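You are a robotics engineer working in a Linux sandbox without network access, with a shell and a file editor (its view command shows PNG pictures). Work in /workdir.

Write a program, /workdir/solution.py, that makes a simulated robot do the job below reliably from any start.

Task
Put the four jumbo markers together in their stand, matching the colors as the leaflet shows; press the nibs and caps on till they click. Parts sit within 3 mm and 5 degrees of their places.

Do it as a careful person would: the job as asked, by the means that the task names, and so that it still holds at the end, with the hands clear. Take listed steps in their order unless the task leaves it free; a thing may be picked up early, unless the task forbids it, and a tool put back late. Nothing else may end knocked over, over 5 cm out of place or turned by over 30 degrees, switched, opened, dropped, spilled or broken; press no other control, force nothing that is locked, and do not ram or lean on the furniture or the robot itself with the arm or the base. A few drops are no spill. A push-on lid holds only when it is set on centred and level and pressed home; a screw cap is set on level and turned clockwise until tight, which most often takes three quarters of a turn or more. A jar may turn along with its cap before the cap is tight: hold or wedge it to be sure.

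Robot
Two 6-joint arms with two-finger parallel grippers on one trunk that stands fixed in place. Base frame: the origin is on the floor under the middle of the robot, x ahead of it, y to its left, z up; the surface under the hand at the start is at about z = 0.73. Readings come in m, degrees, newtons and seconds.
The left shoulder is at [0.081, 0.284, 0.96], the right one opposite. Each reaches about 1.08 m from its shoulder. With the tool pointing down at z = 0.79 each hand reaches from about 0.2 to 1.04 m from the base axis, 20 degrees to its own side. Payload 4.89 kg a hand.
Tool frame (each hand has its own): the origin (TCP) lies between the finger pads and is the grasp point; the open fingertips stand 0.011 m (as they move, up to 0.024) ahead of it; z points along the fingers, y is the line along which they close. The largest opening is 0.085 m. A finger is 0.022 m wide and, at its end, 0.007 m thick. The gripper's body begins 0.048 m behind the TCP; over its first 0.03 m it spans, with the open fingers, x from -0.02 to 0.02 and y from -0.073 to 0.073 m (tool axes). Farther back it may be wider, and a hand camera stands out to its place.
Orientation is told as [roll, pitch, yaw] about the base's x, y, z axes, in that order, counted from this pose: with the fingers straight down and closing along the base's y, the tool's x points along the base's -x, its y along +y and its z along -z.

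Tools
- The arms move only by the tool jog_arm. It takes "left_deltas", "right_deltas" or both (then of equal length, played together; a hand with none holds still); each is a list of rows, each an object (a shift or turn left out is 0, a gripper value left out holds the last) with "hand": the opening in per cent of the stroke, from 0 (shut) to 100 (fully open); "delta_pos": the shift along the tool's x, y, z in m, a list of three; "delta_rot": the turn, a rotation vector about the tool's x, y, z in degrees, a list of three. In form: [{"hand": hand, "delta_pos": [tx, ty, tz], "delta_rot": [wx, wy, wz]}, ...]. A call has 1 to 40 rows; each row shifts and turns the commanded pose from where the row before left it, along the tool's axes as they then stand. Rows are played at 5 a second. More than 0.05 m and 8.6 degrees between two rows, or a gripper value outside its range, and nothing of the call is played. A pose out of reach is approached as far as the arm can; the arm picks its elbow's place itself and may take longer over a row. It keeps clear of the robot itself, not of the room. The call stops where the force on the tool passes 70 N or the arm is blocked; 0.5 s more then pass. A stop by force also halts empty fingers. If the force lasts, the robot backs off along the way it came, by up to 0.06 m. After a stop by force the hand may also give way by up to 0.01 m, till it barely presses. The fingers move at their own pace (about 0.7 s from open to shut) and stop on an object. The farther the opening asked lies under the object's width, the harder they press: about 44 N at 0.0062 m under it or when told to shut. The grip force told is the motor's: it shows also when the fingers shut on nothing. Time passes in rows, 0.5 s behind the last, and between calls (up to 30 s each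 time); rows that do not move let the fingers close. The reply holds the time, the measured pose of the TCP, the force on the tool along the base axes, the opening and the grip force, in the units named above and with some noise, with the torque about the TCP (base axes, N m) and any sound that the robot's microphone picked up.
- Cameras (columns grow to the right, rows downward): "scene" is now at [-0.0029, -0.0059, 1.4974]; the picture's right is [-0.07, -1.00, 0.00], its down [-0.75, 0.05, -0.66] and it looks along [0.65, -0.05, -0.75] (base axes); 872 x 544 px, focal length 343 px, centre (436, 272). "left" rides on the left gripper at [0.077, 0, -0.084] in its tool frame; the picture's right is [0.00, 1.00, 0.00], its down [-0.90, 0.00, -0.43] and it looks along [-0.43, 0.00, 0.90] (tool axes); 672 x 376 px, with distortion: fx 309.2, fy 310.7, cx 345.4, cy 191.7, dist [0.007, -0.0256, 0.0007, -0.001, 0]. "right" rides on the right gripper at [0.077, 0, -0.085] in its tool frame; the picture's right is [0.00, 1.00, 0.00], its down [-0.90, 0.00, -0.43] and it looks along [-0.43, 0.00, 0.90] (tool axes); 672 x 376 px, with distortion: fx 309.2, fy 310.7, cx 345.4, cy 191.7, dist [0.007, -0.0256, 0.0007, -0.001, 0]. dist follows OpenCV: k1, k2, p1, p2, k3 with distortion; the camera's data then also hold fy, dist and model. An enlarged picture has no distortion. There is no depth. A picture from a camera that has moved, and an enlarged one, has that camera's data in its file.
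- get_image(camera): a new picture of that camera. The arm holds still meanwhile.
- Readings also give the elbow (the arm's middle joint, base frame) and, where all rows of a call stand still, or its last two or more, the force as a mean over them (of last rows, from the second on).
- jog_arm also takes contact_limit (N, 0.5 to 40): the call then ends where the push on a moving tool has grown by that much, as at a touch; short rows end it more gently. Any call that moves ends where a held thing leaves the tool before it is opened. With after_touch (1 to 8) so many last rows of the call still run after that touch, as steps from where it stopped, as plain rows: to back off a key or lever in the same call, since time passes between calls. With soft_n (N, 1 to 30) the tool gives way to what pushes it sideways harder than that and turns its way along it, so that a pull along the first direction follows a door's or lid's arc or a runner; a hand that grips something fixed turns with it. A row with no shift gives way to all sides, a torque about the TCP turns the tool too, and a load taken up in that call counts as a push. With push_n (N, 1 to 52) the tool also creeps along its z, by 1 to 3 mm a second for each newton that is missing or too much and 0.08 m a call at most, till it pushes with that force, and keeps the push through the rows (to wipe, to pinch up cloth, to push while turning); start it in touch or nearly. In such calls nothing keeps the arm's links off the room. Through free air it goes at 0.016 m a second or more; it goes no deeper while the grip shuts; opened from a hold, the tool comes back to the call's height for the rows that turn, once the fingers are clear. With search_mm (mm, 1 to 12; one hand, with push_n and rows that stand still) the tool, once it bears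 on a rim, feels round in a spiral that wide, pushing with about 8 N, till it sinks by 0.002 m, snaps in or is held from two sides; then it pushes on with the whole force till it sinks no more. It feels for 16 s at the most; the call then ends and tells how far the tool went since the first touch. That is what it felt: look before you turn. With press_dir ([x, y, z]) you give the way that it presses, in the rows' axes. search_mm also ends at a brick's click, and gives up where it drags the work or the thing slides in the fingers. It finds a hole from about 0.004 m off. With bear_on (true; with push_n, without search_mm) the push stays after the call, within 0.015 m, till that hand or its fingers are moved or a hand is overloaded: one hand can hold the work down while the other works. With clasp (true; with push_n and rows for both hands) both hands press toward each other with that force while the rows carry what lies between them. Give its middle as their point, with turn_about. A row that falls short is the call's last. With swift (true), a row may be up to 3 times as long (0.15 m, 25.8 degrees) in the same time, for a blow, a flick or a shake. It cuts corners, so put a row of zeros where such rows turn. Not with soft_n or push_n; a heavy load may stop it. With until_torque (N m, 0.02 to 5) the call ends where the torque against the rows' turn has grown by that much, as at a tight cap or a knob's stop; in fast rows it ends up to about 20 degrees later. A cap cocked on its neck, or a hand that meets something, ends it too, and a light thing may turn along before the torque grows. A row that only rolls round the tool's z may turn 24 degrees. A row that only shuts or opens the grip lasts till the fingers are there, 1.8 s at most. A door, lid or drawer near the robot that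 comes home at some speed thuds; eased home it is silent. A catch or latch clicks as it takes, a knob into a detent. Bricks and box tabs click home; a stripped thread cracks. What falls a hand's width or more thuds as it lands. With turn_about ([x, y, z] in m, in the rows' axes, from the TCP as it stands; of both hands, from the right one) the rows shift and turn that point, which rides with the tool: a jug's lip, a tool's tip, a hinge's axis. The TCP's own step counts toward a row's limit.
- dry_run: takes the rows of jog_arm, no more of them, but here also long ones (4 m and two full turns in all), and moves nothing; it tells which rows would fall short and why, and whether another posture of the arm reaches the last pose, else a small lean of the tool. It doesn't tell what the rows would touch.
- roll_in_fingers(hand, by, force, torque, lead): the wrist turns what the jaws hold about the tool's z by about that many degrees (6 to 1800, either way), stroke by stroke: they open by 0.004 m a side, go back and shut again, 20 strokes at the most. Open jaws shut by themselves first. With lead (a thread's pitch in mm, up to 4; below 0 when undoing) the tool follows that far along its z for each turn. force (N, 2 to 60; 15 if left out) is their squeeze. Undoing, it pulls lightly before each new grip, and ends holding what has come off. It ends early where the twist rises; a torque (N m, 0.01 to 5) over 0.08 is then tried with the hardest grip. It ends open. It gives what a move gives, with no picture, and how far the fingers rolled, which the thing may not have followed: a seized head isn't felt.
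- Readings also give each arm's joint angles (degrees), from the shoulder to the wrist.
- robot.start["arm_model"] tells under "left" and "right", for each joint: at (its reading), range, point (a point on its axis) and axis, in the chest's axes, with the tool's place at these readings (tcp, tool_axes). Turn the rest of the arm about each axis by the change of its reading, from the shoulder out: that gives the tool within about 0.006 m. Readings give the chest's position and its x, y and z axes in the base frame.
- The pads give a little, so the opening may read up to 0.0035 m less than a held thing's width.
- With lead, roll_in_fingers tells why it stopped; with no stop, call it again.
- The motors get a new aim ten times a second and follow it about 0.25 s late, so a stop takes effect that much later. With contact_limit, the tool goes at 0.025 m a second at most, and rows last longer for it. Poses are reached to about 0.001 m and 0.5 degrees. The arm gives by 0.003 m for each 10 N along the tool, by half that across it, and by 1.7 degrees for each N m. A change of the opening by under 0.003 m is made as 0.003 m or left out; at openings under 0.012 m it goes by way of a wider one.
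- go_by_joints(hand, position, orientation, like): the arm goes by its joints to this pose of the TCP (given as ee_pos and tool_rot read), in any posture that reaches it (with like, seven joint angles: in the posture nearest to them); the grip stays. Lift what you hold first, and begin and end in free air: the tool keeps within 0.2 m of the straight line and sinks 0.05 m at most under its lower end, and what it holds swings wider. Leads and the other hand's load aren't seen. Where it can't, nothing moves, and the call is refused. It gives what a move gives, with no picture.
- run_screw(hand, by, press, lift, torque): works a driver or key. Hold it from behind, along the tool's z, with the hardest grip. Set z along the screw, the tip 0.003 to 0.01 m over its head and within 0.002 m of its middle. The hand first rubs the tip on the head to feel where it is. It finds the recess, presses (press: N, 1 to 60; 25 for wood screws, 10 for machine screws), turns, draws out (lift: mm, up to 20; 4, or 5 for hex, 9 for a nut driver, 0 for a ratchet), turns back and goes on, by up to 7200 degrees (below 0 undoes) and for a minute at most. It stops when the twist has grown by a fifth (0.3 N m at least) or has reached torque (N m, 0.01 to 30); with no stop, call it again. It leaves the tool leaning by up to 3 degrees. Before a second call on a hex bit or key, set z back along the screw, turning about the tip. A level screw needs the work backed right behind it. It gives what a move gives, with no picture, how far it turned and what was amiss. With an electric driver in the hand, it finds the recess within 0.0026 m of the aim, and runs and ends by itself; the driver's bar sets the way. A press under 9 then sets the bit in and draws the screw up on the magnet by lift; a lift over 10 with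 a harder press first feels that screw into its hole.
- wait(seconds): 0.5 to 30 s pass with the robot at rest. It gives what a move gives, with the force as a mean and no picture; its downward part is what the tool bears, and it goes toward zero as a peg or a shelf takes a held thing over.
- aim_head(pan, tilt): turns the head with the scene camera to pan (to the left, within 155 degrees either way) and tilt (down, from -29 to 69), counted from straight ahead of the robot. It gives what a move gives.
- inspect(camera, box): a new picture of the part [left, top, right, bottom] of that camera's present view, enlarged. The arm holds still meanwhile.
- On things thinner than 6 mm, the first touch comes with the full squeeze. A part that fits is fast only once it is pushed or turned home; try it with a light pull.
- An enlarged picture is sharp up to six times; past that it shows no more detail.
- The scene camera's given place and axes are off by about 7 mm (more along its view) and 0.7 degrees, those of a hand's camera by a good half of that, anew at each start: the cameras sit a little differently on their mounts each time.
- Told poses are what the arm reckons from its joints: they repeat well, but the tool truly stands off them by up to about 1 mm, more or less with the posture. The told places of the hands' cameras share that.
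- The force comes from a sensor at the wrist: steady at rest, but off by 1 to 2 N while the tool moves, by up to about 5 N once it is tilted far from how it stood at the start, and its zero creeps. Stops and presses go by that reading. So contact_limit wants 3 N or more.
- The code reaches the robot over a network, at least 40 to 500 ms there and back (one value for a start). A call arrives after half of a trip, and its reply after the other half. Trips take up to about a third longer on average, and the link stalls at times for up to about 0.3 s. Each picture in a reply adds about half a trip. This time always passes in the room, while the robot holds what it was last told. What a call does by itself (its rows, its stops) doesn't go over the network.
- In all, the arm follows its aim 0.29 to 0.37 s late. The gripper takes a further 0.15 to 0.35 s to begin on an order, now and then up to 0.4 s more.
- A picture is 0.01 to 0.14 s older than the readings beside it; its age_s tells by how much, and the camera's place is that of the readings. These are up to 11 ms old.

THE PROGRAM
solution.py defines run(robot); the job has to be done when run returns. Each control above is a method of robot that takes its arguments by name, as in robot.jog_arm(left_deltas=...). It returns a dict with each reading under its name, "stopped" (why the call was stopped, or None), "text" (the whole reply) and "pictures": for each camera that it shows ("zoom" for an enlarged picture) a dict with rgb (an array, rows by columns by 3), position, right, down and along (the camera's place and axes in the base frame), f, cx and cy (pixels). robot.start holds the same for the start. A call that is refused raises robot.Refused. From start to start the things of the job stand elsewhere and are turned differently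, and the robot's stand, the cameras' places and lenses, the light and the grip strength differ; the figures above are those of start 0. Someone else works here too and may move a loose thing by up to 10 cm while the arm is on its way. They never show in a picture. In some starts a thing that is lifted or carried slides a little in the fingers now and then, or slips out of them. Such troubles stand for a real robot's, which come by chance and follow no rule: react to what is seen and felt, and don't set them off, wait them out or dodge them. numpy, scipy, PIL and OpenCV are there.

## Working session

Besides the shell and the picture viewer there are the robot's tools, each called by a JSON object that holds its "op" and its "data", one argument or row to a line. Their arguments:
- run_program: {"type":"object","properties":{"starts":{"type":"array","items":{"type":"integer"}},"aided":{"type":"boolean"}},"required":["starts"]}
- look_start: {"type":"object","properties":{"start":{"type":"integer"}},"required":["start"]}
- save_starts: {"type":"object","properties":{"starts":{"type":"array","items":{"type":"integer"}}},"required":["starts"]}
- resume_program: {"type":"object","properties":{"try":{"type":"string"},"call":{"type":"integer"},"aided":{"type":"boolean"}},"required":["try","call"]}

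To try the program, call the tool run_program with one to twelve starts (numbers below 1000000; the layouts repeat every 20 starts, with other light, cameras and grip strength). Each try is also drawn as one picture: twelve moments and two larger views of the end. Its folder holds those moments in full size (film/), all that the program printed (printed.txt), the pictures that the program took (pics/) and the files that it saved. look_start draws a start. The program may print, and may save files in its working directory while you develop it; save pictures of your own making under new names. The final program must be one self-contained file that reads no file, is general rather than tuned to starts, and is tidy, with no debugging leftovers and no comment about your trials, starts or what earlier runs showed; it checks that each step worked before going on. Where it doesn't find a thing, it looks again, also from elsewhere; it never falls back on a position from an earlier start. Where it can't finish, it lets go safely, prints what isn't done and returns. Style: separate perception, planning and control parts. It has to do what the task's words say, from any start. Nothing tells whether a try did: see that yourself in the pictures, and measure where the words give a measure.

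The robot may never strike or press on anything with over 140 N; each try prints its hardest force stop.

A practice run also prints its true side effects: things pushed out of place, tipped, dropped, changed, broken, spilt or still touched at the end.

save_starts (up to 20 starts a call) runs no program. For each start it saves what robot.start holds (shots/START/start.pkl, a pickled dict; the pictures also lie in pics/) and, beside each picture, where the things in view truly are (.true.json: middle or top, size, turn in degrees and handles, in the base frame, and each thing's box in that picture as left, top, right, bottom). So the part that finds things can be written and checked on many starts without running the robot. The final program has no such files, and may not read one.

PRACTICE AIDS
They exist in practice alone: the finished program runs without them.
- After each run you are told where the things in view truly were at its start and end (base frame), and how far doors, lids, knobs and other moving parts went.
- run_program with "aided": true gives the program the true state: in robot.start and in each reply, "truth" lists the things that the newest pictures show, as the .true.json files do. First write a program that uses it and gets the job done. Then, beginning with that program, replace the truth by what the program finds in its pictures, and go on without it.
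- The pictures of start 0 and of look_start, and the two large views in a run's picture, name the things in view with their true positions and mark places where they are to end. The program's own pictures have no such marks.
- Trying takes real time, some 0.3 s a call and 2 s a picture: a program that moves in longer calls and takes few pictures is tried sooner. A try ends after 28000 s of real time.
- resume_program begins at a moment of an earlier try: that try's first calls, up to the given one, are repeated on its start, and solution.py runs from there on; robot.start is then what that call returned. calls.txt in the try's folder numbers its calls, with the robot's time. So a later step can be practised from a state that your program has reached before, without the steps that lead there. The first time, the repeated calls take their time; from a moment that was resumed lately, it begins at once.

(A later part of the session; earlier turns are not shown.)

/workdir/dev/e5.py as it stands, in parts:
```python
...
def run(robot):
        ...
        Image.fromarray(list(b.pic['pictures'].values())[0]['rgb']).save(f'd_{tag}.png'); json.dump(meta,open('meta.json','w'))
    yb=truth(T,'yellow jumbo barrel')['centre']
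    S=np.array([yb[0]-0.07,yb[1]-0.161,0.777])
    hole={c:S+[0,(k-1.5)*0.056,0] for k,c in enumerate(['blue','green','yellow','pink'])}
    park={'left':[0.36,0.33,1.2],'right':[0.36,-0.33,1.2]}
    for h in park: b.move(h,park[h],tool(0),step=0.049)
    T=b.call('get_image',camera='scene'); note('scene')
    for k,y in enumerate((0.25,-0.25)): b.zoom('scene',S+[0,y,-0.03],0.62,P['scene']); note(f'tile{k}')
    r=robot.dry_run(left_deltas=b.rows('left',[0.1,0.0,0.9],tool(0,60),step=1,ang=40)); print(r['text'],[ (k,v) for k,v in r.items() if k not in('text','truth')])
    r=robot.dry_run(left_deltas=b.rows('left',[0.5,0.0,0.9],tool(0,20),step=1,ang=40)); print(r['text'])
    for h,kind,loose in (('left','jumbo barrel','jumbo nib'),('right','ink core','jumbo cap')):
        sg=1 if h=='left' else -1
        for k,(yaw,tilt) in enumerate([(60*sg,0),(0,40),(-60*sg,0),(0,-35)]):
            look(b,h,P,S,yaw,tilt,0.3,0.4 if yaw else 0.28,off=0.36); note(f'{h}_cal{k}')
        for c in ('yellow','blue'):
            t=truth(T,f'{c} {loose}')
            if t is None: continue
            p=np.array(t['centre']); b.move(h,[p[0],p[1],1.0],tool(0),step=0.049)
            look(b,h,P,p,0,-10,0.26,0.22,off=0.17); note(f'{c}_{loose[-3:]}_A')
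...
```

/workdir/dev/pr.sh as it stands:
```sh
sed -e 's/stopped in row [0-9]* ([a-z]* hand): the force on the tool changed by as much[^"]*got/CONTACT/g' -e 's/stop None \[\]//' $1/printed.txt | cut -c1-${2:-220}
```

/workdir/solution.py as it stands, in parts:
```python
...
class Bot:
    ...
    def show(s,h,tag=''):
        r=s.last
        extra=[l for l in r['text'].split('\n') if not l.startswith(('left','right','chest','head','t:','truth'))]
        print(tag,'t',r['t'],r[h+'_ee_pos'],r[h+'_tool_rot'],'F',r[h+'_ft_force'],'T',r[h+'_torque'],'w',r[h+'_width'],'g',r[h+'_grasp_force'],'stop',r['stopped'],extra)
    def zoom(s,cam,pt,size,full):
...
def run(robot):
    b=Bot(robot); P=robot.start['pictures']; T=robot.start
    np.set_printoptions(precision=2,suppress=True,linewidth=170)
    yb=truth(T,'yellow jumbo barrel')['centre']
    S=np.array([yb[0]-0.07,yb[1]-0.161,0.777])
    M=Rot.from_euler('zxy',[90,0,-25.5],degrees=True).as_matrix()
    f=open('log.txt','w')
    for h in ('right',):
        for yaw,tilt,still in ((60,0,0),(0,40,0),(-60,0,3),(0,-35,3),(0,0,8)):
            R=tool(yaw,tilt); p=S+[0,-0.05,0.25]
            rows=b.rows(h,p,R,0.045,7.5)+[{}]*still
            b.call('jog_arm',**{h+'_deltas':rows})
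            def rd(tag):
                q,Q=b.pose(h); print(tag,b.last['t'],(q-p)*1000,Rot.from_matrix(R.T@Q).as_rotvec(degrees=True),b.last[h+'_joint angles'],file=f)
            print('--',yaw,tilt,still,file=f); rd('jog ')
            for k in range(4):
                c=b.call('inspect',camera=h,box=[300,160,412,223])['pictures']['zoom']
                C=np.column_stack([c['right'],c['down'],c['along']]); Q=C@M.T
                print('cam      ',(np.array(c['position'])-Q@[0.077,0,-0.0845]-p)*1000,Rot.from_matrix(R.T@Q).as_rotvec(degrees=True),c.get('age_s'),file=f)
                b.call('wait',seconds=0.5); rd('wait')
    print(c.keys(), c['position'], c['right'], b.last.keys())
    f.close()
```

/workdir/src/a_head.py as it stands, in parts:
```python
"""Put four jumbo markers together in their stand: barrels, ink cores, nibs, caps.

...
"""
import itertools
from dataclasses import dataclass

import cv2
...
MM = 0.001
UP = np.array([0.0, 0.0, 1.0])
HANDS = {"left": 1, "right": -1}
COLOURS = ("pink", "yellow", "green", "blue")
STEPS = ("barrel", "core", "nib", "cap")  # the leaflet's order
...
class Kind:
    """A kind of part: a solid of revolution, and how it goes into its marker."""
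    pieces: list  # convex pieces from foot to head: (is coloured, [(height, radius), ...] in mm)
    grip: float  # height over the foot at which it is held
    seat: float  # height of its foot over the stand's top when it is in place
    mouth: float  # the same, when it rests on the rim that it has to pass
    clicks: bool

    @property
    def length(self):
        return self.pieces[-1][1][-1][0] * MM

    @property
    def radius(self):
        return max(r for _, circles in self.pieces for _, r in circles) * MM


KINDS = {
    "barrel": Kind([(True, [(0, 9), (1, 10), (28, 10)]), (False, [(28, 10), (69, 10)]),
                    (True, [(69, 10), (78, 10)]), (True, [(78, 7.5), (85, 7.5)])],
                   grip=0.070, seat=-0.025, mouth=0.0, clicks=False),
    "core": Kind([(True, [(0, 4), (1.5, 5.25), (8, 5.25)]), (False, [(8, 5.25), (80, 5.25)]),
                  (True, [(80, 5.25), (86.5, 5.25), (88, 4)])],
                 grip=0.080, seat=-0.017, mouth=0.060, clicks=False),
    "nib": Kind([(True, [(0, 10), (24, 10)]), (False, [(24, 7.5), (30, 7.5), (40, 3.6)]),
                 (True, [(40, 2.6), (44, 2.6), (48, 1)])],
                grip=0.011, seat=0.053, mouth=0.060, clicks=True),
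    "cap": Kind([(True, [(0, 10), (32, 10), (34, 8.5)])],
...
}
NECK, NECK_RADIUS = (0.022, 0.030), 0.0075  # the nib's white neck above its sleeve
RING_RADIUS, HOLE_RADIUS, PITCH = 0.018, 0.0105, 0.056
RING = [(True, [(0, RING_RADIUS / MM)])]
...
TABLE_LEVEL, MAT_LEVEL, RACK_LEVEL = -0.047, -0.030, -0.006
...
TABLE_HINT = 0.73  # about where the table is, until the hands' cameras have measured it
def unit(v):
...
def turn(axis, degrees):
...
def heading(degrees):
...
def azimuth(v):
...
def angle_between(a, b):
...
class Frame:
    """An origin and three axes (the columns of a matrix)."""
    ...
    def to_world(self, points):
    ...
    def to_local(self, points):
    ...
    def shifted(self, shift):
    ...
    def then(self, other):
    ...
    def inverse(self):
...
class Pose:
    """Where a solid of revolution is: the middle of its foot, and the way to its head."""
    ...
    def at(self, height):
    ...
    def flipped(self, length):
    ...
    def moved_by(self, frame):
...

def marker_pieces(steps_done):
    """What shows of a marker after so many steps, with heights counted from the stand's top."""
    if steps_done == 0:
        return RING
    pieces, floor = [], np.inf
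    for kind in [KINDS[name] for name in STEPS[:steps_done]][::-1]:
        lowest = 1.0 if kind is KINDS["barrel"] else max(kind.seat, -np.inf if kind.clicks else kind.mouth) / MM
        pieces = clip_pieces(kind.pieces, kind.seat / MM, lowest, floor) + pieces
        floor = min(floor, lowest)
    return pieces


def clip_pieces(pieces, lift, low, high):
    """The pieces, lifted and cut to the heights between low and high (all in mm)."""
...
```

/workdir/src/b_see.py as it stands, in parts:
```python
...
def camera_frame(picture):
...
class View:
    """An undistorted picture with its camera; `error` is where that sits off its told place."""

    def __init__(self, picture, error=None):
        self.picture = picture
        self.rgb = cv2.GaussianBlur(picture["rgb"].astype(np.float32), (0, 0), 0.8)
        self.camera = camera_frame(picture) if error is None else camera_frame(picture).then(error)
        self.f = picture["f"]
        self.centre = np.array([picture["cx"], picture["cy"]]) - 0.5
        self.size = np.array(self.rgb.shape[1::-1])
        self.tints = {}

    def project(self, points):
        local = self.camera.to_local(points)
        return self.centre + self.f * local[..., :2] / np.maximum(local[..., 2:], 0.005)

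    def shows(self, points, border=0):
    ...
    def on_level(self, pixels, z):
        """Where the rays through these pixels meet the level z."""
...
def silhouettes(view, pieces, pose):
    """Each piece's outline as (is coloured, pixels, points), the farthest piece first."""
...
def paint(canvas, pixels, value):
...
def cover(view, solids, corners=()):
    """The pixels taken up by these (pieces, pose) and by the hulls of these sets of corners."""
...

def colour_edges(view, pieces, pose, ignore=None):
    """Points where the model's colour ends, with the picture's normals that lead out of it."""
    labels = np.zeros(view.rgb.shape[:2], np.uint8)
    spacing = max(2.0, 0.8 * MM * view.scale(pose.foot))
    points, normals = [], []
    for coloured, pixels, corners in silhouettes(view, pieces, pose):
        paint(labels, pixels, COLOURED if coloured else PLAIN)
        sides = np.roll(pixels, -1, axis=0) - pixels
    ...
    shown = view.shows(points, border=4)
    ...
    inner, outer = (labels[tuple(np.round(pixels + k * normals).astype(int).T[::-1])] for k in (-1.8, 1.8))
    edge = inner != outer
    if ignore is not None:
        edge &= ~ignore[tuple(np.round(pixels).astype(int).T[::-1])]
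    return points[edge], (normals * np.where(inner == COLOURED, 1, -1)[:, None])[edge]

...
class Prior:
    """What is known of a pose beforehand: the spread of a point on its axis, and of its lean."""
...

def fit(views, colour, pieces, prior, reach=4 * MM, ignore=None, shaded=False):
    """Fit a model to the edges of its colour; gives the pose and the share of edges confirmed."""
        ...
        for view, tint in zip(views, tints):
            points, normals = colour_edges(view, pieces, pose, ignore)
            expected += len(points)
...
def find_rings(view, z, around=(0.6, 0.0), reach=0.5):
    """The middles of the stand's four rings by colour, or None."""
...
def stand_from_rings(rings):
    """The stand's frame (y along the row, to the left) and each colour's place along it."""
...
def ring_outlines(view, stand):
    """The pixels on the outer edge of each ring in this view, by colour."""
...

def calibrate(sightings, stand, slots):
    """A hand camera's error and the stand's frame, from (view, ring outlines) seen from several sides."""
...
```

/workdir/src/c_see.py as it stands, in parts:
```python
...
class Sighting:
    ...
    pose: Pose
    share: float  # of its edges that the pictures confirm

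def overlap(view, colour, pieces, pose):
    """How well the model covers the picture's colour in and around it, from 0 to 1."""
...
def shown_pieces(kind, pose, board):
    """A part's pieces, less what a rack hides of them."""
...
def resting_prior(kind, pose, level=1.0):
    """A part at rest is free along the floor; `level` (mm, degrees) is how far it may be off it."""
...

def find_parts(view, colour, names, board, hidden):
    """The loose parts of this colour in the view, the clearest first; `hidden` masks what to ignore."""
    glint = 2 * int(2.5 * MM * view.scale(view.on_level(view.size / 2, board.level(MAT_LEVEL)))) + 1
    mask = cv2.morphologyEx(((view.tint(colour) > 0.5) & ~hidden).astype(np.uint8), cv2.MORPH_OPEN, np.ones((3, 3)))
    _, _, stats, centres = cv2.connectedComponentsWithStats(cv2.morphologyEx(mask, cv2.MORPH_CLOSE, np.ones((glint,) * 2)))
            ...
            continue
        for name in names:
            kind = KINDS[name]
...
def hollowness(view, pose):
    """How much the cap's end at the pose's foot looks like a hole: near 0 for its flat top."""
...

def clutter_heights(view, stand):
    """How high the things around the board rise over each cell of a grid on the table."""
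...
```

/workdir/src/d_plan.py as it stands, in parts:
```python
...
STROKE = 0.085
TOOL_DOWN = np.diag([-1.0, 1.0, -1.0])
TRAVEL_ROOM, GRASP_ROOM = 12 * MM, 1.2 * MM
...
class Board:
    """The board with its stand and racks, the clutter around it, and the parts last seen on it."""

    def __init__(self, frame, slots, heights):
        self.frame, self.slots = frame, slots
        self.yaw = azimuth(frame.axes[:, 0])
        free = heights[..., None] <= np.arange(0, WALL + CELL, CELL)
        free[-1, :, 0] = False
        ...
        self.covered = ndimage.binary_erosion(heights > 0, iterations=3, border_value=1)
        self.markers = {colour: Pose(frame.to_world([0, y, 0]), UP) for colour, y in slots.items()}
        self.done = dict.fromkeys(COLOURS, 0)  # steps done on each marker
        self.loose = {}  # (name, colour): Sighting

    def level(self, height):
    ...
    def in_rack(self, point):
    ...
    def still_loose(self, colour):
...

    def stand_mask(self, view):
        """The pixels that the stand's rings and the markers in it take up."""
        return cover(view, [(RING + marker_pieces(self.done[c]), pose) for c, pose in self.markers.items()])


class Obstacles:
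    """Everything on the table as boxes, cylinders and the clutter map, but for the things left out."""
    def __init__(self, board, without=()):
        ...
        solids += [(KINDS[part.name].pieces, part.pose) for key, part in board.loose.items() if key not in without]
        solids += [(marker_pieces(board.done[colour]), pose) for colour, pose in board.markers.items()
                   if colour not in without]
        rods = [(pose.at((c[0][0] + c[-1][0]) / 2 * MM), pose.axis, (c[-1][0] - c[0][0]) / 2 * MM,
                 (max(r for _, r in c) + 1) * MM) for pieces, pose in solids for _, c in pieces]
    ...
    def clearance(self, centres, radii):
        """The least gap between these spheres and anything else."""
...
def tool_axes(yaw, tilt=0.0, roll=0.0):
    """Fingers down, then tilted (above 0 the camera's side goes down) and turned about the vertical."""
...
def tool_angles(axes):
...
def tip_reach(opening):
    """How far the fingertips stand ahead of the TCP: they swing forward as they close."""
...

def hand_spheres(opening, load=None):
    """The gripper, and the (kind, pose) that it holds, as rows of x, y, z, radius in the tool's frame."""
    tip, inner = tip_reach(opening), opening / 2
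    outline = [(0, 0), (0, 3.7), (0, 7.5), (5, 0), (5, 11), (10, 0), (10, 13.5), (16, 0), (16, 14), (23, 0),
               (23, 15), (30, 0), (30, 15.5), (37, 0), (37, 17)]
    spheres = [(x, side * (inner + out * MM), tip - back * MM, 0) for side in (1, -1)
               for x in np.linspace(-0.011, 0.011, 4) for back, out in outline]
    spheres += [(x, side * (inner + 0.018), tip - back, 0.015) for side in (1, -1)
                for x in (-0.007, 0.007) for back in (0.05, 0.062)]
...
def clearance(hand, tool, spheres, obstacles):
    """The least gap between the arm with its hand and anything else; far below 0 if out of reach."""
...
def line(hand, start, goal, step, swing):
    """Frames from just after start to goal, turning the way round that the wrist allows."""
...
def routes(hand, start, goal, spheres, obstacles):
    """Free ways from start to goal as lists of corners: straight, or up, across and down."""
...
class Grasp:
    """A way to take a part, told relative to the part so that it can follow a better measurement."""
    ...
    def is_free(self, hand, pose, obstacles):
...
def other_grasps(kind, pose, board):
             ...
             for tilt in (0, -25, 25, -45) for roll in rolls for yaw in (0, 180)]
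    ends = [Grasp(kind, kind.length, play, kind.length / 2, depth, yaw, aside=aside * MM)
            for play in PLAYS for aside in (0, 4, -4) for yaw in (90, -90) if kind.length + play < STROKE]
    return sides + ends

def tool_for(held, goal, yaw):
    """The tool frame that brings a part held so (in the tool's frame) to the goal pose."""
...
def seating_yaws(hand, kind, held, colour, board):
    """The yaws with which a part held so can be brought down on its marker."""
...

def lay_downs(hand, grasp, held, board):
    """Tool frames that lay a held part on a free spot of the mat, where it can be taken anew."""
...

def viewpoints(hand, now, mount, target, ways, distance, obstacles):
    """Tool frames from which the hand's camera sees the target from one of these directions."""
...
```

```bash
cd /workdir && python - <<'EOF'
import re
def sub(path, old, new, count=1):
    s=open(path).read(); assert old in s, (path, old); open(path,'w').write(s.replace(old,new,count))
a='src/a_head.py'
sub(a,"import itertools\n","import itertools\nimport re\n")
sub(a,"""    clicks: bool
""","""    clicks: bool
    release: float = 0.0  # how far short of its seat the fingers have to let go of it
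""")
sub(a,"""    "barrel": Kind([(True, [(0, 9), (1, 10), (28, 10)]), (False, [(28, 10), (69, 10)]),""","""    "barrel": Kind([(True, [(0, 9), (1, 10), (28.4, 10)]), (False, [(28.4, 10), (69, 10)]),""")
sub(a,"""    "core": Kind([(True, [(0, 4), (1.5, 5.25), (8, 5.25)]), (False, [(8, 5.25), (80, 5.25)]),
                  (True, [(80, 5.25), (86.5, 5.25), (88, 4)])],
                 grip=0.080, seat=-0.017, mouth=0.060, clicks=False),""","""    "core": Kind([(True, [(0, 4), (1.5, 5.2), (8.4, 5.2)]), (False, [(8.4, 5.2), (79.6, 5.2)]),
                  (True, [(79.6, 5.2), (86.5, 5.2), (88, 4)])],
                 grip=0.080, seat=-0.017, mouth=0.060, clicks=False, release=0.009),""")
sub(a,"grip=0.011, seat=0.053","grip=0.012, seat=0.053")
sub(a,"(0.022, 0.030), 0.0075","(0.024, 0.030), 0.0075")
sub(a,'''def marker_pieces(steps_done):
    """What shows of a marker after so many steps, with heights counted from the stand's top."""
    if steps_done == 0:
        return RING
    pieces, floor = [], np.inf
    for kind in [KINDS[name] for name in STEPS[:steps_done]][::-1]:
        lowest = 1.0 if kind is KINDS["barrel"] else max(kind.seat, -np.inf if kind.clicks else kind.mouth) / MM
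        pieces = clip_pieces(kind.pieces, kind.seat / MM, lowest, floor) + pieces
        floor = min(floor, lowest)
    return pieces
''','''def joint_height(kind):
    """The height over the stand's top (mm) from which a part shows when it is in place."""
    return (kind.seat if kind.clicks else kind.mouth) / MM


def marker_pieces(steps_done):
    """What shows of a marker after so many steps, with heights counted from the stand's top."""
    pieces, ceiling = [], np.inf
    for kind in [KINDS[name] for name in STEPS[:steps_done]][::-1]:
        pieces = clip_pieces(kind.pieces, kind.seat / MM, joint_height(kind), ceiling) + pieces
        ceiling = min(ceiling, joint_height(kind))
    return RING + pieces


def marker_top(steps_done):
    return marker_pieces(steps_done)[-1][1][-1][0] * MM
''')
b='src/b_see.py'
sub(b,'''    """An undistorted picture with its camera; `error` is where that sits off its told place."""

    def __init__(self, picture, error=None):
        self.picture = picture
        self.rgb = cv2.GaussianBlur(picture["rgb"].astype(np.float32), (0, 0), 0.8)
        self.camera = camera_frame(picture) if error is None else camera_frame(picture).then(error)
''','''    """An undistorted picture, the frame of its camera, and a mask of the pixels to leave aside."""

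    def __init__(self, picture, camera):
        self.rgb = cv2.GaussianBlur(picture["rgb"].astype(np.float32), (0, 0), 0.8)
        self.camera = camera
        self.hidden = np.zeros(self.rgb.shape[:2], bool)
''')
sub(b,'''    def project(self, points):''','''    def without(self, solids=(), hulls=()):
        """This view with more left aside: solids as (pieces, pose), and the hulls of sets of points."""
        mask = np.zeros(self.hidden.shape, np.uint8)
        for pieces, pose in solids:
            for _, pixels, _ in silhouettes(self, pieces, pose):
                paint(mask, pixels, 1)
        for points in hulls:
            paint(mask, cv2.convexHull(self.project(points).astype(np.float32))[:, 0], 1)
        view = copy.copy(self)
        view.hidden = self.hidden | (cv2.dilate(mask, np.ones((7, 7))) > 0)
        return view

    def project(self, points):''')
s=open(b).read()
s=re.sub(r'def cover\(view, solids.*?\n\n\n','',s,flags=re.S,count=1)
s=s.replace("def colour_edges(view, pieces, pose, ignore=None):","def colour_edges(view, pieces, pose):")
s=s.replace("""    edge = inner != outer
    if ignore is not None:
        edge &= ~ignore[tuple(np.round(pixels).astype(int).T[::-1])]
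""","""    edge = (inner != outer) & ~view.hidden[tuple(np.round(pixels).astype(int).T[::-1])]
""")
s=s.replace("reach=4 * MM, ignore=None, shaded=False","reach=4 * MM, shaded=False").replace("colour_edges(view, pieces, pose, ignore)","colour_edges(view, pieces, pose)")
s=s[:s.index("def calibrate(")]+'''def calibrate(sightings, mount, stand, slots):
    """A hand camera's mount and the stand's frame, from (tool, view, ring outlines) on several sides."""
    def unpack(x):
        error = Frame(x[:3] * MM, Rotation.from_rotvec(x[3:6], degrees=True).as_matrix())
        return mount.then(error), Frame(stand.origin + x[6:9] * MM, turn("z", x[9]) @ stand.axes)

    def misfits(x):
        camera, guess = unpack(x)
        parts = [x[:3] / 3, x[3:6] / 0.4]
        for tool, view, outlines in sightings:
            view.camera = tool.then(camera)
            for colour, pixels in outlines.items():
                spokes = view.on_level(pixels, guess.origin[2]) - guess.to_world([0, slots[colour], 0])
                parts.append((np.linalg.norm(spokes, axis=1) - RING_RADIUS) / MM - x[10])
        return np.concatenate(parts)

    rough = least_squares(misfits, np.zeros(11))
    result = least_squares(misfits, rough.x, loss="soft_l1", f_scale=0.4)
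    return *unpack(result.x), np.median(np.abs(result.fun)) * MM
'''
open(b,'w').write(s)
sub(a,"import itertools\n","import copy\nimport itertools\n")
c='src/c_see.py'
sub(c,'''def find_parts(view, colour, names, board, hidden):
    """The loose parts of this colour in the view, the clearest first; `hidden` masks what to ignore."""
''','''def find_parts(view, colour, board):
    """The loose parts of this colour in the view, the clearest first."""
''')
sub(c,"& ~hidden)","& ~view.hidden)")
sub(c,"for name in names:","for name in board.still_loose(colour):")
sub(c,'''def clutter_heights(view, stand):''','''def refine(views, part, board):
    """The sighting as these closer views have it."""
    kind = KINDS[part.name]
    pose, share = fit(views, part.colour, shown_pieces(kind, part.pose, board), resting_prior(kind, part.pose))
    return Sighting(part.name, part.colour, pose, share)


def orient(views, part, board):
    """The sighting refined, and turned end for end if the views speak for that."""
    kind, scored = KINDS[part.name], []
    sleeve = kind.pieces[0][1][-1][0] * MM if part.name == "nib" else kind.length
    for pose in (part.pose, part.pose.flipped(sleeve)):
        guess = refine(views, Sighting(part.name, part.colour, pose, 0), board)
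        score = guess.share + np.mean([overlap(view, part.colour, kind.pieces, guess.pose) for view in views])
        if part.name == "cap":
            facing = [view for view in views if angle_between(view.camera.origin - guess.pose.foot, -guess.pose.axis) < 70]
            score += max([hollowness(view, guess.pose)[0] for view in facing], default=0.2)
        scored.append((score, guess))
    return max(scored, key=lambda item: item[0])[1]


def pose_in_hand(view, tool, colour, kind, held):
    """Where a held part is in the tool's frame: it may have slid or turned between the pads."""
    def attempt(pose, across, lean, reach):
        axes = tool.axes @ np.column_stack([np.cross([0, 1, 0], pose.axis), [0, 1, 0], pose.axis])
        prior = Prior(pose.moved_by(tool), (across, 0.5, 4), (lean, 0.7, lean), kind.grip, axes)
        return fit([view], colour, kind.pieces, prior, reach, shaded=True)

    best = attempt(held, 0.8, 2, 3 * MM)
    if best[1] < 0.8:
        for along, across, swing in itertools.product((0, -6, 6, -12), (0, 6, -6), (0, 12, -12, 25, -25)):
            axis = turn("y", swing) @ held.axis
            point = held.at(kind.grip + along * MM) + across * MM * np.cross([0, 1, 0], held.axis)
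            pose, share = attempt(Pose(point - kind.grip * axis, axis), 4, 8, 5 * MM)
            if share > best[1] + 0.05:
                best = pose, share
            if best[1] > 0.85:
                break
    return best[0].moved_by(tool.inverse()), best[1]


def marker_pose(views, colour, steps_done, expected):
    """Where a marker stands, from the parts that it has so far."""
    prior = Prior(expected, (2, 2, 1.5), (1.5,) * 3, marker_top(steps_done) / 2)
    return fit(views, colour, marker_pieces(steps_done), prior, shaded=True)


def seating(views, colour, name, expected):
    """The marker's pose and how far its topmost part stands proud of its seat; None if that isn't there."""
    kind, step = KINDS[name], STEPS.index(name)
    joint = joint_height(kind)
    upper = clip_pieces(kind.pieces, kind.seat / MM, joint, np.inf)
    lower = RING + clip_pieces(marker_pieces(step), 0, 0, joint)
    above = [(clip_pieces(marker_pieces(step + 1), 0, joint - 1, joint + 12), expected)]
    marker, _ = fit([view.without(above) for view in views], colour, lower, Prior(expected, (1.5, 1.5, 0.7), (1.5,) * 3))
    views = [view.without([(clip_pieces(marker_pieces(step + 1), 0, joint - 3, joint + 3), marker)]) for view in views]
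    best, best_share = None, 0.5
    for guess in (0, 5 * MM, 10 * MM, 16 * MM):
        prior = Prior(Pose(marker.at(guess), marker.axis), (0.6, 0.6, 5), (1.5,) * 3, joint * MM)
        pose, share = fit(views, colour, upper, prior, 3 * MM)
        if share > best_share:
            best, best_share = pose, share + 0.05
    return marker, None if best is None else (best.foot - marker.foot) @ marker.axis


def clutter_heights(view, stand):''')
d='src/d_plan.py'
sub(d,'''    def __init__(self, frame, slots, heights):
        self.frame, self.slots = frame, slots
        self.yaw = azimuth(frame.axes[:, 0])
''','''    def __init__(self, frame, slots, heights):
        self.slots = slots
        self.place(frame)
''')
sub(d,'''        self.markers = {colour: Pose(frame.to_world([0, y, 0]), UP) for colour, y in slots.items()}
        self.done = dict.fromkeys(COLOURS, 0)  # steps done on each marker
        self.loose = {}  # (name, colour): Sighting
''','''        self.done = dict.fromkeys(COLOURS, 0)  # how many parts each marker has
        self.loose = {}  # (name, colour): Sighting

    def place(self, frame):
        self.frame, self.yaw = frame, azimuth(frame.axes[:, 0])
        self.markers = {colour: Pose(frame.to_world([0, y, 0]), UP) for colour, y in self.slots.items()}
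''')
sub(d,'''    def stand_mask(self, view):
        """The pixels that the stand's rings and the markers in it take up."""
        return cover(view, [(RING + marker_pieces(self.done[c]), pose) for c, pose in self.markers.items()])
''','''    def marker_solids(self, without=()):
        return [(marker_pieces(self.done[colour]), pose) for colour, pose in self.markers.items() if colour not in without]

    def hands_for(self, point):
        """The hands that may work at this point, the nearer first."""
        y = self.frame.to_local(point)[1]
        return sorted((hand for hand, side in HANDS.items() if side * y > -0.12), key=lambda hand: -HANDS[hand] * y)
''')
sub(d,'''        solids += [(marker_pieces(board.done[colour]), pose) for colour, pose in board.markers.items()
                   if colour not in without]
''','''        solids += board.marker_solids(without)
''')
sub(d,'''def hand_spheres(opening, load=None):
    """The gripper, and the (kind, pose) that it holds, as rows of x, y, z, radius in the tool's frame."""
    tip, inner = tip_reach(opening), opening / 2
    outline = [(0, 0), (0, 3.7), (0, 7.5), (5, 0), (5, 11), (10, 0), (10, 13.5), (16, 0), (16, 14), (23, 0),
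               (23, 15), (30, 0), (30, 15.5), (37, 0), (37, 17)]
    spheres = [(x, side * (inner + out * MM), tip - back * MM, 0) for side in (1, -1)
               for x in np.linspace(-0.011, 0.011, 4) for back, out in outline]
''','''def finger_points(opening):
    """Points on the surface of each finger, in the tool's frame."""
    outline = [(0, 0), (0, 3.7), (0, 7.5), (5, 0), (5, 11), (10, 0), (10, 13.5), (16, 0), (16, 14), (23, 0),
               (23, 15), (30, 0), (30, 15.5), (37, 0), (37, 17)]  # mm back from the tip and out from the pad
    return np.array([[(x, side * (opening / 2 + out * MM), tip_reach(opening) - back * MM)
                      for x in np.linspace(-0.011, 0.011, 4) for back, out in outline] for side in (1, -1)])


def hand_spheres(opening, load=None):
    """The gripper, and the (kind, pose) that it holds, as rows of x, y, z, radius in the tool's frame."""
    tip, inner = tip_reach(opening), opening / 2
    spheres = [(*point, 0) for point in finger_points(opening).reshape(-1, 3)]
''')
sub(d,'''    ends = [Grasp(kind, kind.length, play, kind.length / 2, depth, yaw, aside=aside * MM)
            for play in PLAYS for aside in (0, 4, -4) for yaw in (90, -90) if kind.length + play < STROKE]
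''','''    ends = [Grasp(kind, kind.length, play, kind.length / 2, depth, yaw, tilt, aside=aside * MM)
            for tilt in (0, -25, 25, -45) for play in PLAYS for aside in (0, 4, -4) for yaw in (90, -90)
            if kind.length + play < STROKE]
''')
s=open(d).read()
s=s[:s.index("def viewpoints(")]+'''def pick_plans(part, board):
    """(hand, grasp, whether it leads straight to the marker) for a loose part, the best first."""
    kind, obstacles = KINDS[part.name], Obstacles(board, [(part.name, part.colour)])
    for grasps in (direct_grasps, other_grasps):
        for hand, grasp in itertools.product(board.hands_for(part.pose.at(kind.grip)), grasps(kind, part.pose, board)):
            if grasp.is_free(hand, part.pose, obstacles):
                held = grasp.held(part.pose, grasp.tool(part.pose))
                direct = grasps is direct_grasps
                onward = seating_yaws(hand, kind, held, part.colour, board) if direct else lay_downs(hand, grasp, held, board)
                if next(onward, None) is not None:
                    yield hand, grasp, direct


def press_yaws(hand, point, opening, colour, board):
    """The yaws with which the fingertips can bear down on this point of a marker."""
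    obstacles, spheres = Obstacles(board, [colour]), hand_spheres(opening)
    for yaw in board.yaw - HANDS[hand] * np.array([0, 30, -30, 60, 90]):
        tool = Frame(point + UP * tip_reach(opening), tool_axes(yaw))
        if all(clearance(hand, tool.shifted(UP * rise), spheres, obstacles) > 3 * MM for rise in (-0.008, 0.04)):
            yield yaw


def sight_line(towards, elevation):
    return heading(towards) * np.cos(np.radians(elevation)) + UP * np.sin(np.radians(elevation))


def viewpoints(hand, now, mount, target, ways, distance, width, obstacles):
    """Tool frames from which the hand's camera sees so wide a patch from one of these directions."""
    spheres, yaw, half = hand_spheres(STROKE), tool_angles(now.axes)[0], width / distance / 2
    for way in ways:
        if obstacles.clearance(target + way * np.linspace(0.004, distance, 40)[:, None], np.zeros(40)) < 4 * MM:
            continue
        options = []
        for angles in itertools.product(obstacles.board.yaw + np.arange(-120, 121, 30), range(-45, 46, 15)):
            axes = tool_axes(*angles)
            right, down, along = -way @ axes @ mount.axes
            if abs(right) < min(0.6, 1 - half) * along and (0.56 * half - 0.58) * along < down < 0.15 * along:
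                effort = abs(angles[0] - yaw) + 0.5 * abs(angles[0]) + abs(angles[1]) + 60 * (1 - along)
                options.append((effort, Frame(target + distance * way - axes @ mount.origin, axes)))
        for _, tool in sorted(options, key=lambda option: option[0])[:8]:
            if clearance(hand, tool, spheres, obstacles) > TRAVEL_ROOM:
                yield tool
'''
open(d,'w').write(s)
EOF
cat > src/e_control.py <<'EOF'


# ======================================================================================
# Control
# ======================================================================================

GIVE = np.array([0.15, 0.15, 0.3]) * MM  # how far the tool yields to a newton along each of its axes
ROWS_PER_CALL, STILL = 40, [{}, {}]
TOUCH = 4.5  # N


class Setback(Exception):
    """A step didn't go as planned."""


class Link:
    """The robot, with its latest readings and a count of the clicks that it has heard."""

    def __init__(self, robot):
        self.robot, self.readings, self.clicks = robot, robot.start, 0

    def call(self, control, **arguments):
        try:
            reply = getattr(self.robot, control)(**arguments)
        except self.robot.Refused as refusal:
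            raise Setback(f"{control} was refused: {refusal}") from refusal
        if "left_ee_pos" in reply:
            self.readings = reply
        self.clicks += len(re.findall("heard:.*(?:snap|click)", reply["text"]))
        return reply

    def scene(self):
        picture = self.call("get_image", camera="scene")["pictures"]["scene"]
        return View(picture, camera_frame(picture))


@dataclass
class Load:
    """A part in the fingers."""
    part: Sighting  # as it lay before
    grasp: Grasp
    held: Pose  # in the tool's frame


class Arm:
    """One arm with its gripper and camera."""

    def __init__(self, link, hand):
        self.link, self.hand, self.load = link, hand, None
        self.offset = np.zeros(3)  # makes its told positions agree with those of the other arm
        self.lens = link.robot.start["pictures"][hand]
        self.mount = self.tool.inverse().then(camera_frame(self.lens))

    def reading(self, name):
        return np.array(self.link.readings[f"{self.hand}_{name}"], float)

    @property
    def tool(self):
        return Frame(self.reading("ee_pos") + self.offset, turn("xyz", self.reading("tool_rot")) @ TOOL_DOWN)

    @property
    def width(self):
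        return float(self.reading("width"))

    @property
    def force(self):
        return self.reading("ft_force")

    def spheres(self):
        return hand_spheres(min(self.width, STROKE), self.load and (self.load.grasp.kind, self.load.held))

    def rows(self, corners, step, swing, pause=STILL):
        rows, last = [], self.tool
        for corner in corners:
            for tool in line(self.hand, last, corner, step, swing):
                change, last = last.inverse().then(tool), tool
                rows.append({"delta_pos": change.origin.tolist(),
                             "delta_rot": Rotation.from_matrix(change.axes).as_rotvec(degrees=True).tolist()})
            rows += pause
        return rows

    def jog(self, rows, **options):
        """Play the rows; tells whether a touch that the options allow for has ended them."""
        for first in range(0, len(rows), ROWS_PER_CALL):
            deltas = {f"{self.hand}_deltas": rows[first:first + ROWS_PER_CALL]}
            stopped = self.link.call("jog_arm", **deltas, **options)["stopped"]
            if self.load and self.width < self.load.grasp.width - 4.5 * MM:
                self.load = None
                raise Setback("it slipped out of the fingers")
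            if stopped and not options:
                raise Setback(stopped)
            if stopped:
                return True
        return False

    def move(self, *corners, step=0.045):
        self.jog(self.rows(corners, step, 7.5))

    def settle(self, goal):
        """Move to the goal, and take out what is left of the way."""
        for _ in range(3):
            self.move(goal, step=0.02)
            error = self.tool.inverse().then(goal)
            if np.linalg.norm(error.origin) < 0.35 * MM and Rotation.from_matrix(error.axes).magnitude() < 0.005:
                break

    def travel(self, goals, obstacles):
        """Go by a free way to the first of these goals that has one, and return that goal."""
        for goal in goals:
            for corners in itertools.islice(routes(self.hand, self.tool, goal, self.spheres(), obstacles), 3):
                deltas = {f"{self.hand}_deltas": self.rows(corners, 0.1, 20, pause=[])}
                if "short" not in self.link.call("dry_run", **deltas)["text"]:
                    self.move(*corners)
                    return goal
        raise Setback("the arm has no free way there")

    def shift(self, way, step=0.02, **options):
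        count = max(int(np.ceil(np.linalg.norm(way) / step)), 1)
        return self.jog([{"delta_pos": (way @ self.tool.axes / count).tolist()}] * count + STILL, **options)

    def lower(self, goal, step=3 * MM):
        """Creep to the goal; tells whether the hand touched something on the way."""
        return self.jog(self.rows([goal], step, 2), contact_limit=TOUCH)

    def open(self, opening):
        self.load = None
        self.jog([{"hand": float(np.clip(100 * opening / STROKE, 0, 100))}])

    def shut(self):
        self.jog([{"hand": 0}])

    def give(self, rest):
        """How far the forces that have come on since `rest` was read bend the arm."""
        axes = self.tool.axes
        return axes @ (GIVE * ((self.force - rest) @ axes))

    def feed(self, depth, most, rest):
        """Push down by `depth`, until a click or until the push is `most` newtons; give way sideways."""
        clicks, bottom, anchor = self.link.clicks, self.tool.origin[2] - depth, self.tool.origin
        for _ in range(30):
            push, left = (self.force - rest)[2], self.tool.origin[2] - bottom
            if push > most or left < 0.4 * MM or self.link.clicks > clicks:
                break
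            anchor = self.tool.origin if push < 2 else anchor
            aside = 0.7 * (anchor - self.tool.origin + GIVE[0] * (self.force - rest)) * (1, 1, 0)
            if push < 2 and left > 3 * MM:
                self.shift(aside)
                self.shift(-left * UP, 2 * MM, contact_limit=TOUCH)
            else:
                self.shift(aside - np.clip((most - push) * GIVE[2], 0.6 * MM, 1.5 * MM) * UP)

    def ease(self, rest):
        """Take the push off again."""
        anchor = self.tool.origin
        for _ in range(8):
            if np.linalg.norm(self.force - rest) < 2.5:
                break
            way = self.give(rest) + (anchor - self.tool.origin) * (1, 1, 0)
            self.shift(way * min(0.9, 4 * MM / np.linalg.norm(way)))

    def feel_round(self):
        """Let a part that rests on a rim feel for the hole."""
        self.jog(STILL * 2, push_n=8, search_mm=3, press_dir=(-UP @ self.tool.axes).tolist())

    def look(self, target, width):
        """An enlarged view, about so wide at the target, with the fingers left aside."""
        tool, lens = self.tool, self.lens
        camera, size = tool.then(self.mount), np.array(lens["rgb"].shape[1::-1])
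        local = camera.to_local(target)
        half = size / 2 * np.clip(lens["f"] * width / local[2] / size[0], 1 / 6, 0.98)
        middle = np.clip((lens["cx"], lens["cy"]) + lens["f"] * local[:2] / local[2], half, size - half)
        box = np.concatenate([middle - half, middle + half]).astype(int).tolist()
        picture = self.link.call("inspect", camera=self.hand, box=box)["pictures"]["zoom"]
        return View(picture, camera).without(hulls=tool.to_world(finger_points(min(self.width, STROKE))))
EOF
cat > src/f_job.py <<'EOF'


# ======================================================================================
# The job
# ======================================================================================

ROUNDS = 6  # tries at each part
HEAD_AIMS = ((0, 50), (15, 50), (-15, 50), (0, 62), (0, 38))
RING_VIEWS = ((70, 0, 0.27), (0, 40, 0.2), (-70, 0, 0.27), (0, -30, 0.22), (0, 0, 0.18), (35, 20, 0.3), (-35, -15, 0.3))
SEARCH_SPOTS = ((0.01, 0.25), (-0.1, 0.08), (0.13, 0.33), (-0.08, 0.48), (0.1, 0.1), (0.18, 0.5))  # x, y on the hand's side
NUDGES = ((0, 0), (0, 0), (1.2, 0), (-1.2, 0))  # mm, tried in turn where a part catches on a rim
HOLD_PUSH, TOP_PUSH, LIGHT_PUSH = 16, 55, 8  # N
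SEATED = 1.2 * MM


class Job:
    def __init__(self, robot):
        self.link = Link(robot)
        self.arms = {hand: Arm(self.link, hand) for hand in HANDS}
        self.board, self.arm = None, None  # the arm at work; the other one is parked
        self.home = set()  # the parts that were seen in their seats
        self.misses = collections.Counter()  # how often each part escaped a grasp

    def work(self):
        self.find_board()
        for hand in HANDS:
            self.use(hand)
            self.calibrate()
            self.survey(SEARCH_SPOTS[0])
        for name in STEPS:
            for attempt, colour in itertools.product(range(ROUNDS), self.order(name)):
                if (name, colour) not in self.home and self.is_due(name, colour):
                    try:
                        self.assemble(name, colour, attempt)
                    except Setback as setback:
                        print(f"{colour} {name}: {setback}")
                        self.let_go()

    def order(self, name):
        """The colours, those whose parts lie on the side of the arm at work first."""
        def far(colour):
            part = self.board.loose.get((name, colour))
            return part is None or self.board.hands_for(part.pose.foot)[0] != self.arm.hand
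        return sorted(COLOURS, key=far)

    def is_due(self, name, colour):
        return all((earlier, colour) in self.home for earlier in STEPS[:STEPS.index(name)])

    def undone(self):
        return [f"{colour} {name}" for name in STEPS for colour in COLOURS if (name, colour) not in self.home]

    # ---- Getting to know the table

    def find_board(self):
        for hand, arm in self.arms.items():
            arm.move(Frame(np.array([0.36, 0.33 * HANDS[hand], 1.2]), TOOL_DOWN))
        for pan, tilt in HEAD_AIMS:
            view = self.link.scene()
            rings = find_rings(view, TABLE_HINT - TABLE_LEVEL)
            if rings:
                stand, slots = stand_from_rings(rings)
                self.board = Board(stand, slots, clutter_heights(view, stand))
                return
            self.link.call("aim_head", pan=pan, tilt=tilt)
        raise Setback("the stand wasn't found")

    def park(self, arm):
        spot = self.board.frame.to_world([0, 0.36 * HANDS[arm.hand], 0])
        if np.linalg.norm(arm.tool.origin[1:] - (spot[1], 1.2)) > 0.02:
            arm.travel([Frame(np.array([x, spot[1], 1.2]), TOOL_DOWN) for x in (0.36, 0.42)], Obstacles(self.board))

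    def use(self, hand):
        """Put this arm to work, with the other one out of its way."""
        for arm in self.arms.values():
            if arm.hand != hand:
                self.park(arm)
        self.arm = self.arms[hand]

    def calibrate(self):
        """Measure the camera's mount and the stand's place by looking at the rings from several sides."""
        arm, board, sightings = self.arm, self.board, []
        for yaw, tilt, distance in RING_VIEWS:
            axes = tool_axes(board.yaw + yaw * HANDS[arm.hand], tilt)
            eye = arm.mount.origin + distance * arm.mount.axes @ unit(np.array([0, -0.1, 1]))
            with contextlib.suppress(Setback):
                arm.travel([Frame(board.frame.origin - axes @ eye, axes)], Obstacles(board))
                view = arm.look(board.frame.origin, 0.42 if yaw else 0.28)
                outlines = ring_outlines(view, board.frame)
                sightings += [(arm.tool, view, outlines)] if len(outlines) > 2 else []
            if len(sightings) >= 4:
                mount, stand, error = calibrate(sightings, arm.mount, board.frame, board.slots)
                if error < 0.4 * MM:
                    break
        else:
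            raise Setback(f"the {arm.hand} hand's camera couldn't be checked on the stand")
        arm.mount = mount
        if arm.hand == next(iter(HANDS)):
            board.place(stand)
        else:
            arm.offset = board.frame.origin - stand.origin

    def view_from(self, target, ways, distance, width, without=()):
        """Look at the target from the first of these directions that the arm can take."""
        arm, board = self.arm, self.board
        if arm.width < 0.04:
            arm.travel([arm.tool], Obstacles(board))
        goals = viewpoints(arm.hand, arm.tool, arm.mount, target, ways, distance, width, Obstacles(board, without))
        arm.travel(goals, Obstacles(board))
        return arm.look(target, width)

    def note_parts(self, view):
        """Update the loose parts that this view shows; gives their names and colours."""
        view, seen = view.without(self.board.marker_solids()), {}
        for colour in COLOURS:
            for part in find_parts(view, colour, self.board):
                ends = part.pose.at(np.array([[0], [KINDS[part.name].length]]))
                if view.shows(ends, border=8).all():
                    seen.setdefault((part.name, colour), part)
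        for key, part in seen.items():
            known = self.board.loose.get(key)
            if known is None or part.share > 0.6 or part.share > known.share:
                self.board.loose[key] = part
        return seen

    def survey(self, spot):
        board = self.board
        target = board.frame.to_world([spot[0], spot[1] * HANDS[self.arm.hand], 0.09])
        ways = [sight_line(board.yaw + 180, elevation) for elevation in (84, 75, 65)]
        self.arm.open(STROKE)
        return self.note_parts(self.view_from(target, ways, 0.33, 0.52))

    def search(self, key):
        """Look over the table until the part is found, on the side of the arm at work first."""
        hands = sorted(HANDS, key=lambda hand: hand != self.arm.hand)
        for spots, hand in itertools.product((SEARCH_SPOTS[:2], SEARCH_SPOTS[2:]), hands):
            self.use(hand)
            for spot in spots:
                with contextlib.suppress(Setback):
                    if key in self.survey(spot):
                        return
        raise Setback("it is nowhere to be seen")

    def locate(self, name, colour):
        """The part's sighting, measured well enough to plan a grasp."""
        key, kind, board = (name, colour), KINDS[name], self.board
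        if key not in board.loose:
            self.search(key)
        part = board.loose[key]
        if kind.length > 0.06 and board.in_rack(part.pose.foot) and part.pose.axis[2] > 0.95:
            return part
        self.use(board.hands_for(part.pose.foot)[0])
        self.arm.open(STROKE)
        middle, views = part.pose.at(kind.length / 2), []
        for end in (0, 180):
            ways = [sight_line(azimuth(part.pose.axis) + end + aside, elevation)
                    for elevation in (42, 52, 62, 75) for aside in (15, -15, 35, -35)]
            views.append(self.view_from(middle + 0.005 * UP, ways, 0.2, 0.1 + kind.length, [key]))
        found = self.note_parts(views[0]).get(key) or self.note_parts(views[1]).get(key)
        part = found and orient(views, found, board)
        if not part or part.share < 0.5:
            del board.loose[key]
            raise Setback("it isn't where it was seen before")
        board.loose[key] = part
        return part

    # ---- Taking and laying down

    def fetch(self, name, colour):
        """Take a part in a hold that suits its marker, first moving it into the open if need be."""
        for _ in range(3):
            part = self.locate(name, colour)
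            plans = list(itertools.islice(pick_plans(part, self.board), 1 + 4 * self.misses[name, colour]))
            if not plans:
                self.board.loose.pop((name, colour))
                raise Setback("the fingers have no room to take it")
            hand, grasp, direct = plans[-1]
            self.use(hand)
            self.pick(part, grasp)
            if direct:
                return
            self.lay_down()
        raise Setback("it couldn't be brought into the open")

    def pick(self, part, grasp):
        arm, board, key = self.arm, self.board, (part.name, part.colour)
        self.misses[key] += 1
        arm.open(grasp.opening)
        arm.travel([grasp.ready(part.pose)], Obstacles(board))
        before = part.pose.at(grasp.height)
        part = refine([arm.look(part.pose.at(0.6 * grasp.kind.length), 0.06 + grasp.kind.length)], part, board)
        if part.share < 0.5 or np.linalg.norm(part.pose.at(grasp.height) - before) > 8 * MM:
            self.misses[key] -= 1
            del board.loose[key]
            raise Setback("it isn't where it was seen before")
        board.loose[key] = part
        goal, ready = grasp.tool(part.pose), grasp.ready(part.pose)
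        arm.settle(ready.shifted(-0.015 * UP))
        if arm.lower(goal) and arm.tool.origin[2] > goal.origin[2] + 2 * MM:
            raise Setback("the fingers met something on the way down")
        arm.shut()
        if not -3.5 * MM < arm.width - grasp.width < 2.5 * MM:
            arm.open(grasp.opening)
            raise Setback("the fingers didn't close on it as they should")
        arm.load = Load(board.loose.pop(key), grasp, grasp.held(part.pose, arm.tool))
        self.misses[key] -= 1
        arm.move(ready, step=0.015)

    def lay_down(self):
        """Lay the held part on a free spot of the mat, or else put it back where it was."""
        arm, board, load = self.arm, self.board, self.arm.load
        back = tool_for(load.held, load.part.pose, tool_angles(load.grasp.tool(load.part.pose).axes)[0])
        spots = itertools.chain(lay_downs(arm.hand, load.grasp, load.held, board), [back])
        goal = arm.travel((spot.shifted(0.045 * UP) for spot in spots), Obstacles(board)).shifted(-0.045 * UP)
        rest = arm.force
        arm.settle(goal.shifted(0.03 * UP))
        arm.lower(goal.shifted(-MM * UP), 2 * MM)
        arm.ease(rest)
        part = Sighting(load.part.name, load.part.colour, load.held.moved_by(arm.tool), 0.5)
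        board.loose[part.name, part.colour] = part
        arm.open(load.grasp.opening)
        arm.shift(0.05 * UP)

    def let_go(self):
        """After a setback: get the hand clear, and put down what it still holds."""
        with contextlib.suppress(Setback):
            self.arm.shift(0.04 * UP, 5 * MM, contact_limit=2 * TOUCH)
        with contextlib.suppress(Setback):
            if self.arm.load:
                self.lay_down()

    # ---- Putting together

    def assemble(self, name, colour, attempt):
        kind, board, step = KINDS[name], self.board, STEPS.index(name)
        clicks = self.link.clicks
        proud = self.inspect_marker(name, colour) if attempt and (name, colour) not in board.loose else None
        if proud is None:
            self.fetch(name, colour)
            clicks = self.link.clicks
            self.insert(kind, colour, step)
            proud = self.inspect_marker(name, colour)
        if proud is None:
            raise Setback("it isn't on its marker")
        clicked = self.link.clicks > clicks
        if not clicked if kind.clicks else proud > 2 * SEATED:
            self.press_home(name, colour, proud)
            clicked, proud = self.link.clicks > clicks, self.inspect_marker(name, colour)
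        if proud is None or proud > (2 * SEATED if clicked or not kind.clicks else SEATED):
            raise Setback("it hasn't gone home")
        self.home.add((name, colour))

    def line_up(self, kind, colour, step):
        """Hold the part over its marker and measure both; gives the tool's yaw there."""
        arm, board, load = self.arm, self.board, self.arm.load
        marker, top = board.markers[colour], marker_top(step)
        goal = arm.travel((tool_for(load.held, Pose(marker.at(top) + 0.06 * UP, UP), yaw)
                           for yaw in seating_yaws(arm.hand, kind, load.held, colour, board)), Obstacles(board))
        yaw = tool_angles(goal.axes)[0]
        high = arm.look(marker.at(top) + 0.04 * UP, 0.24)
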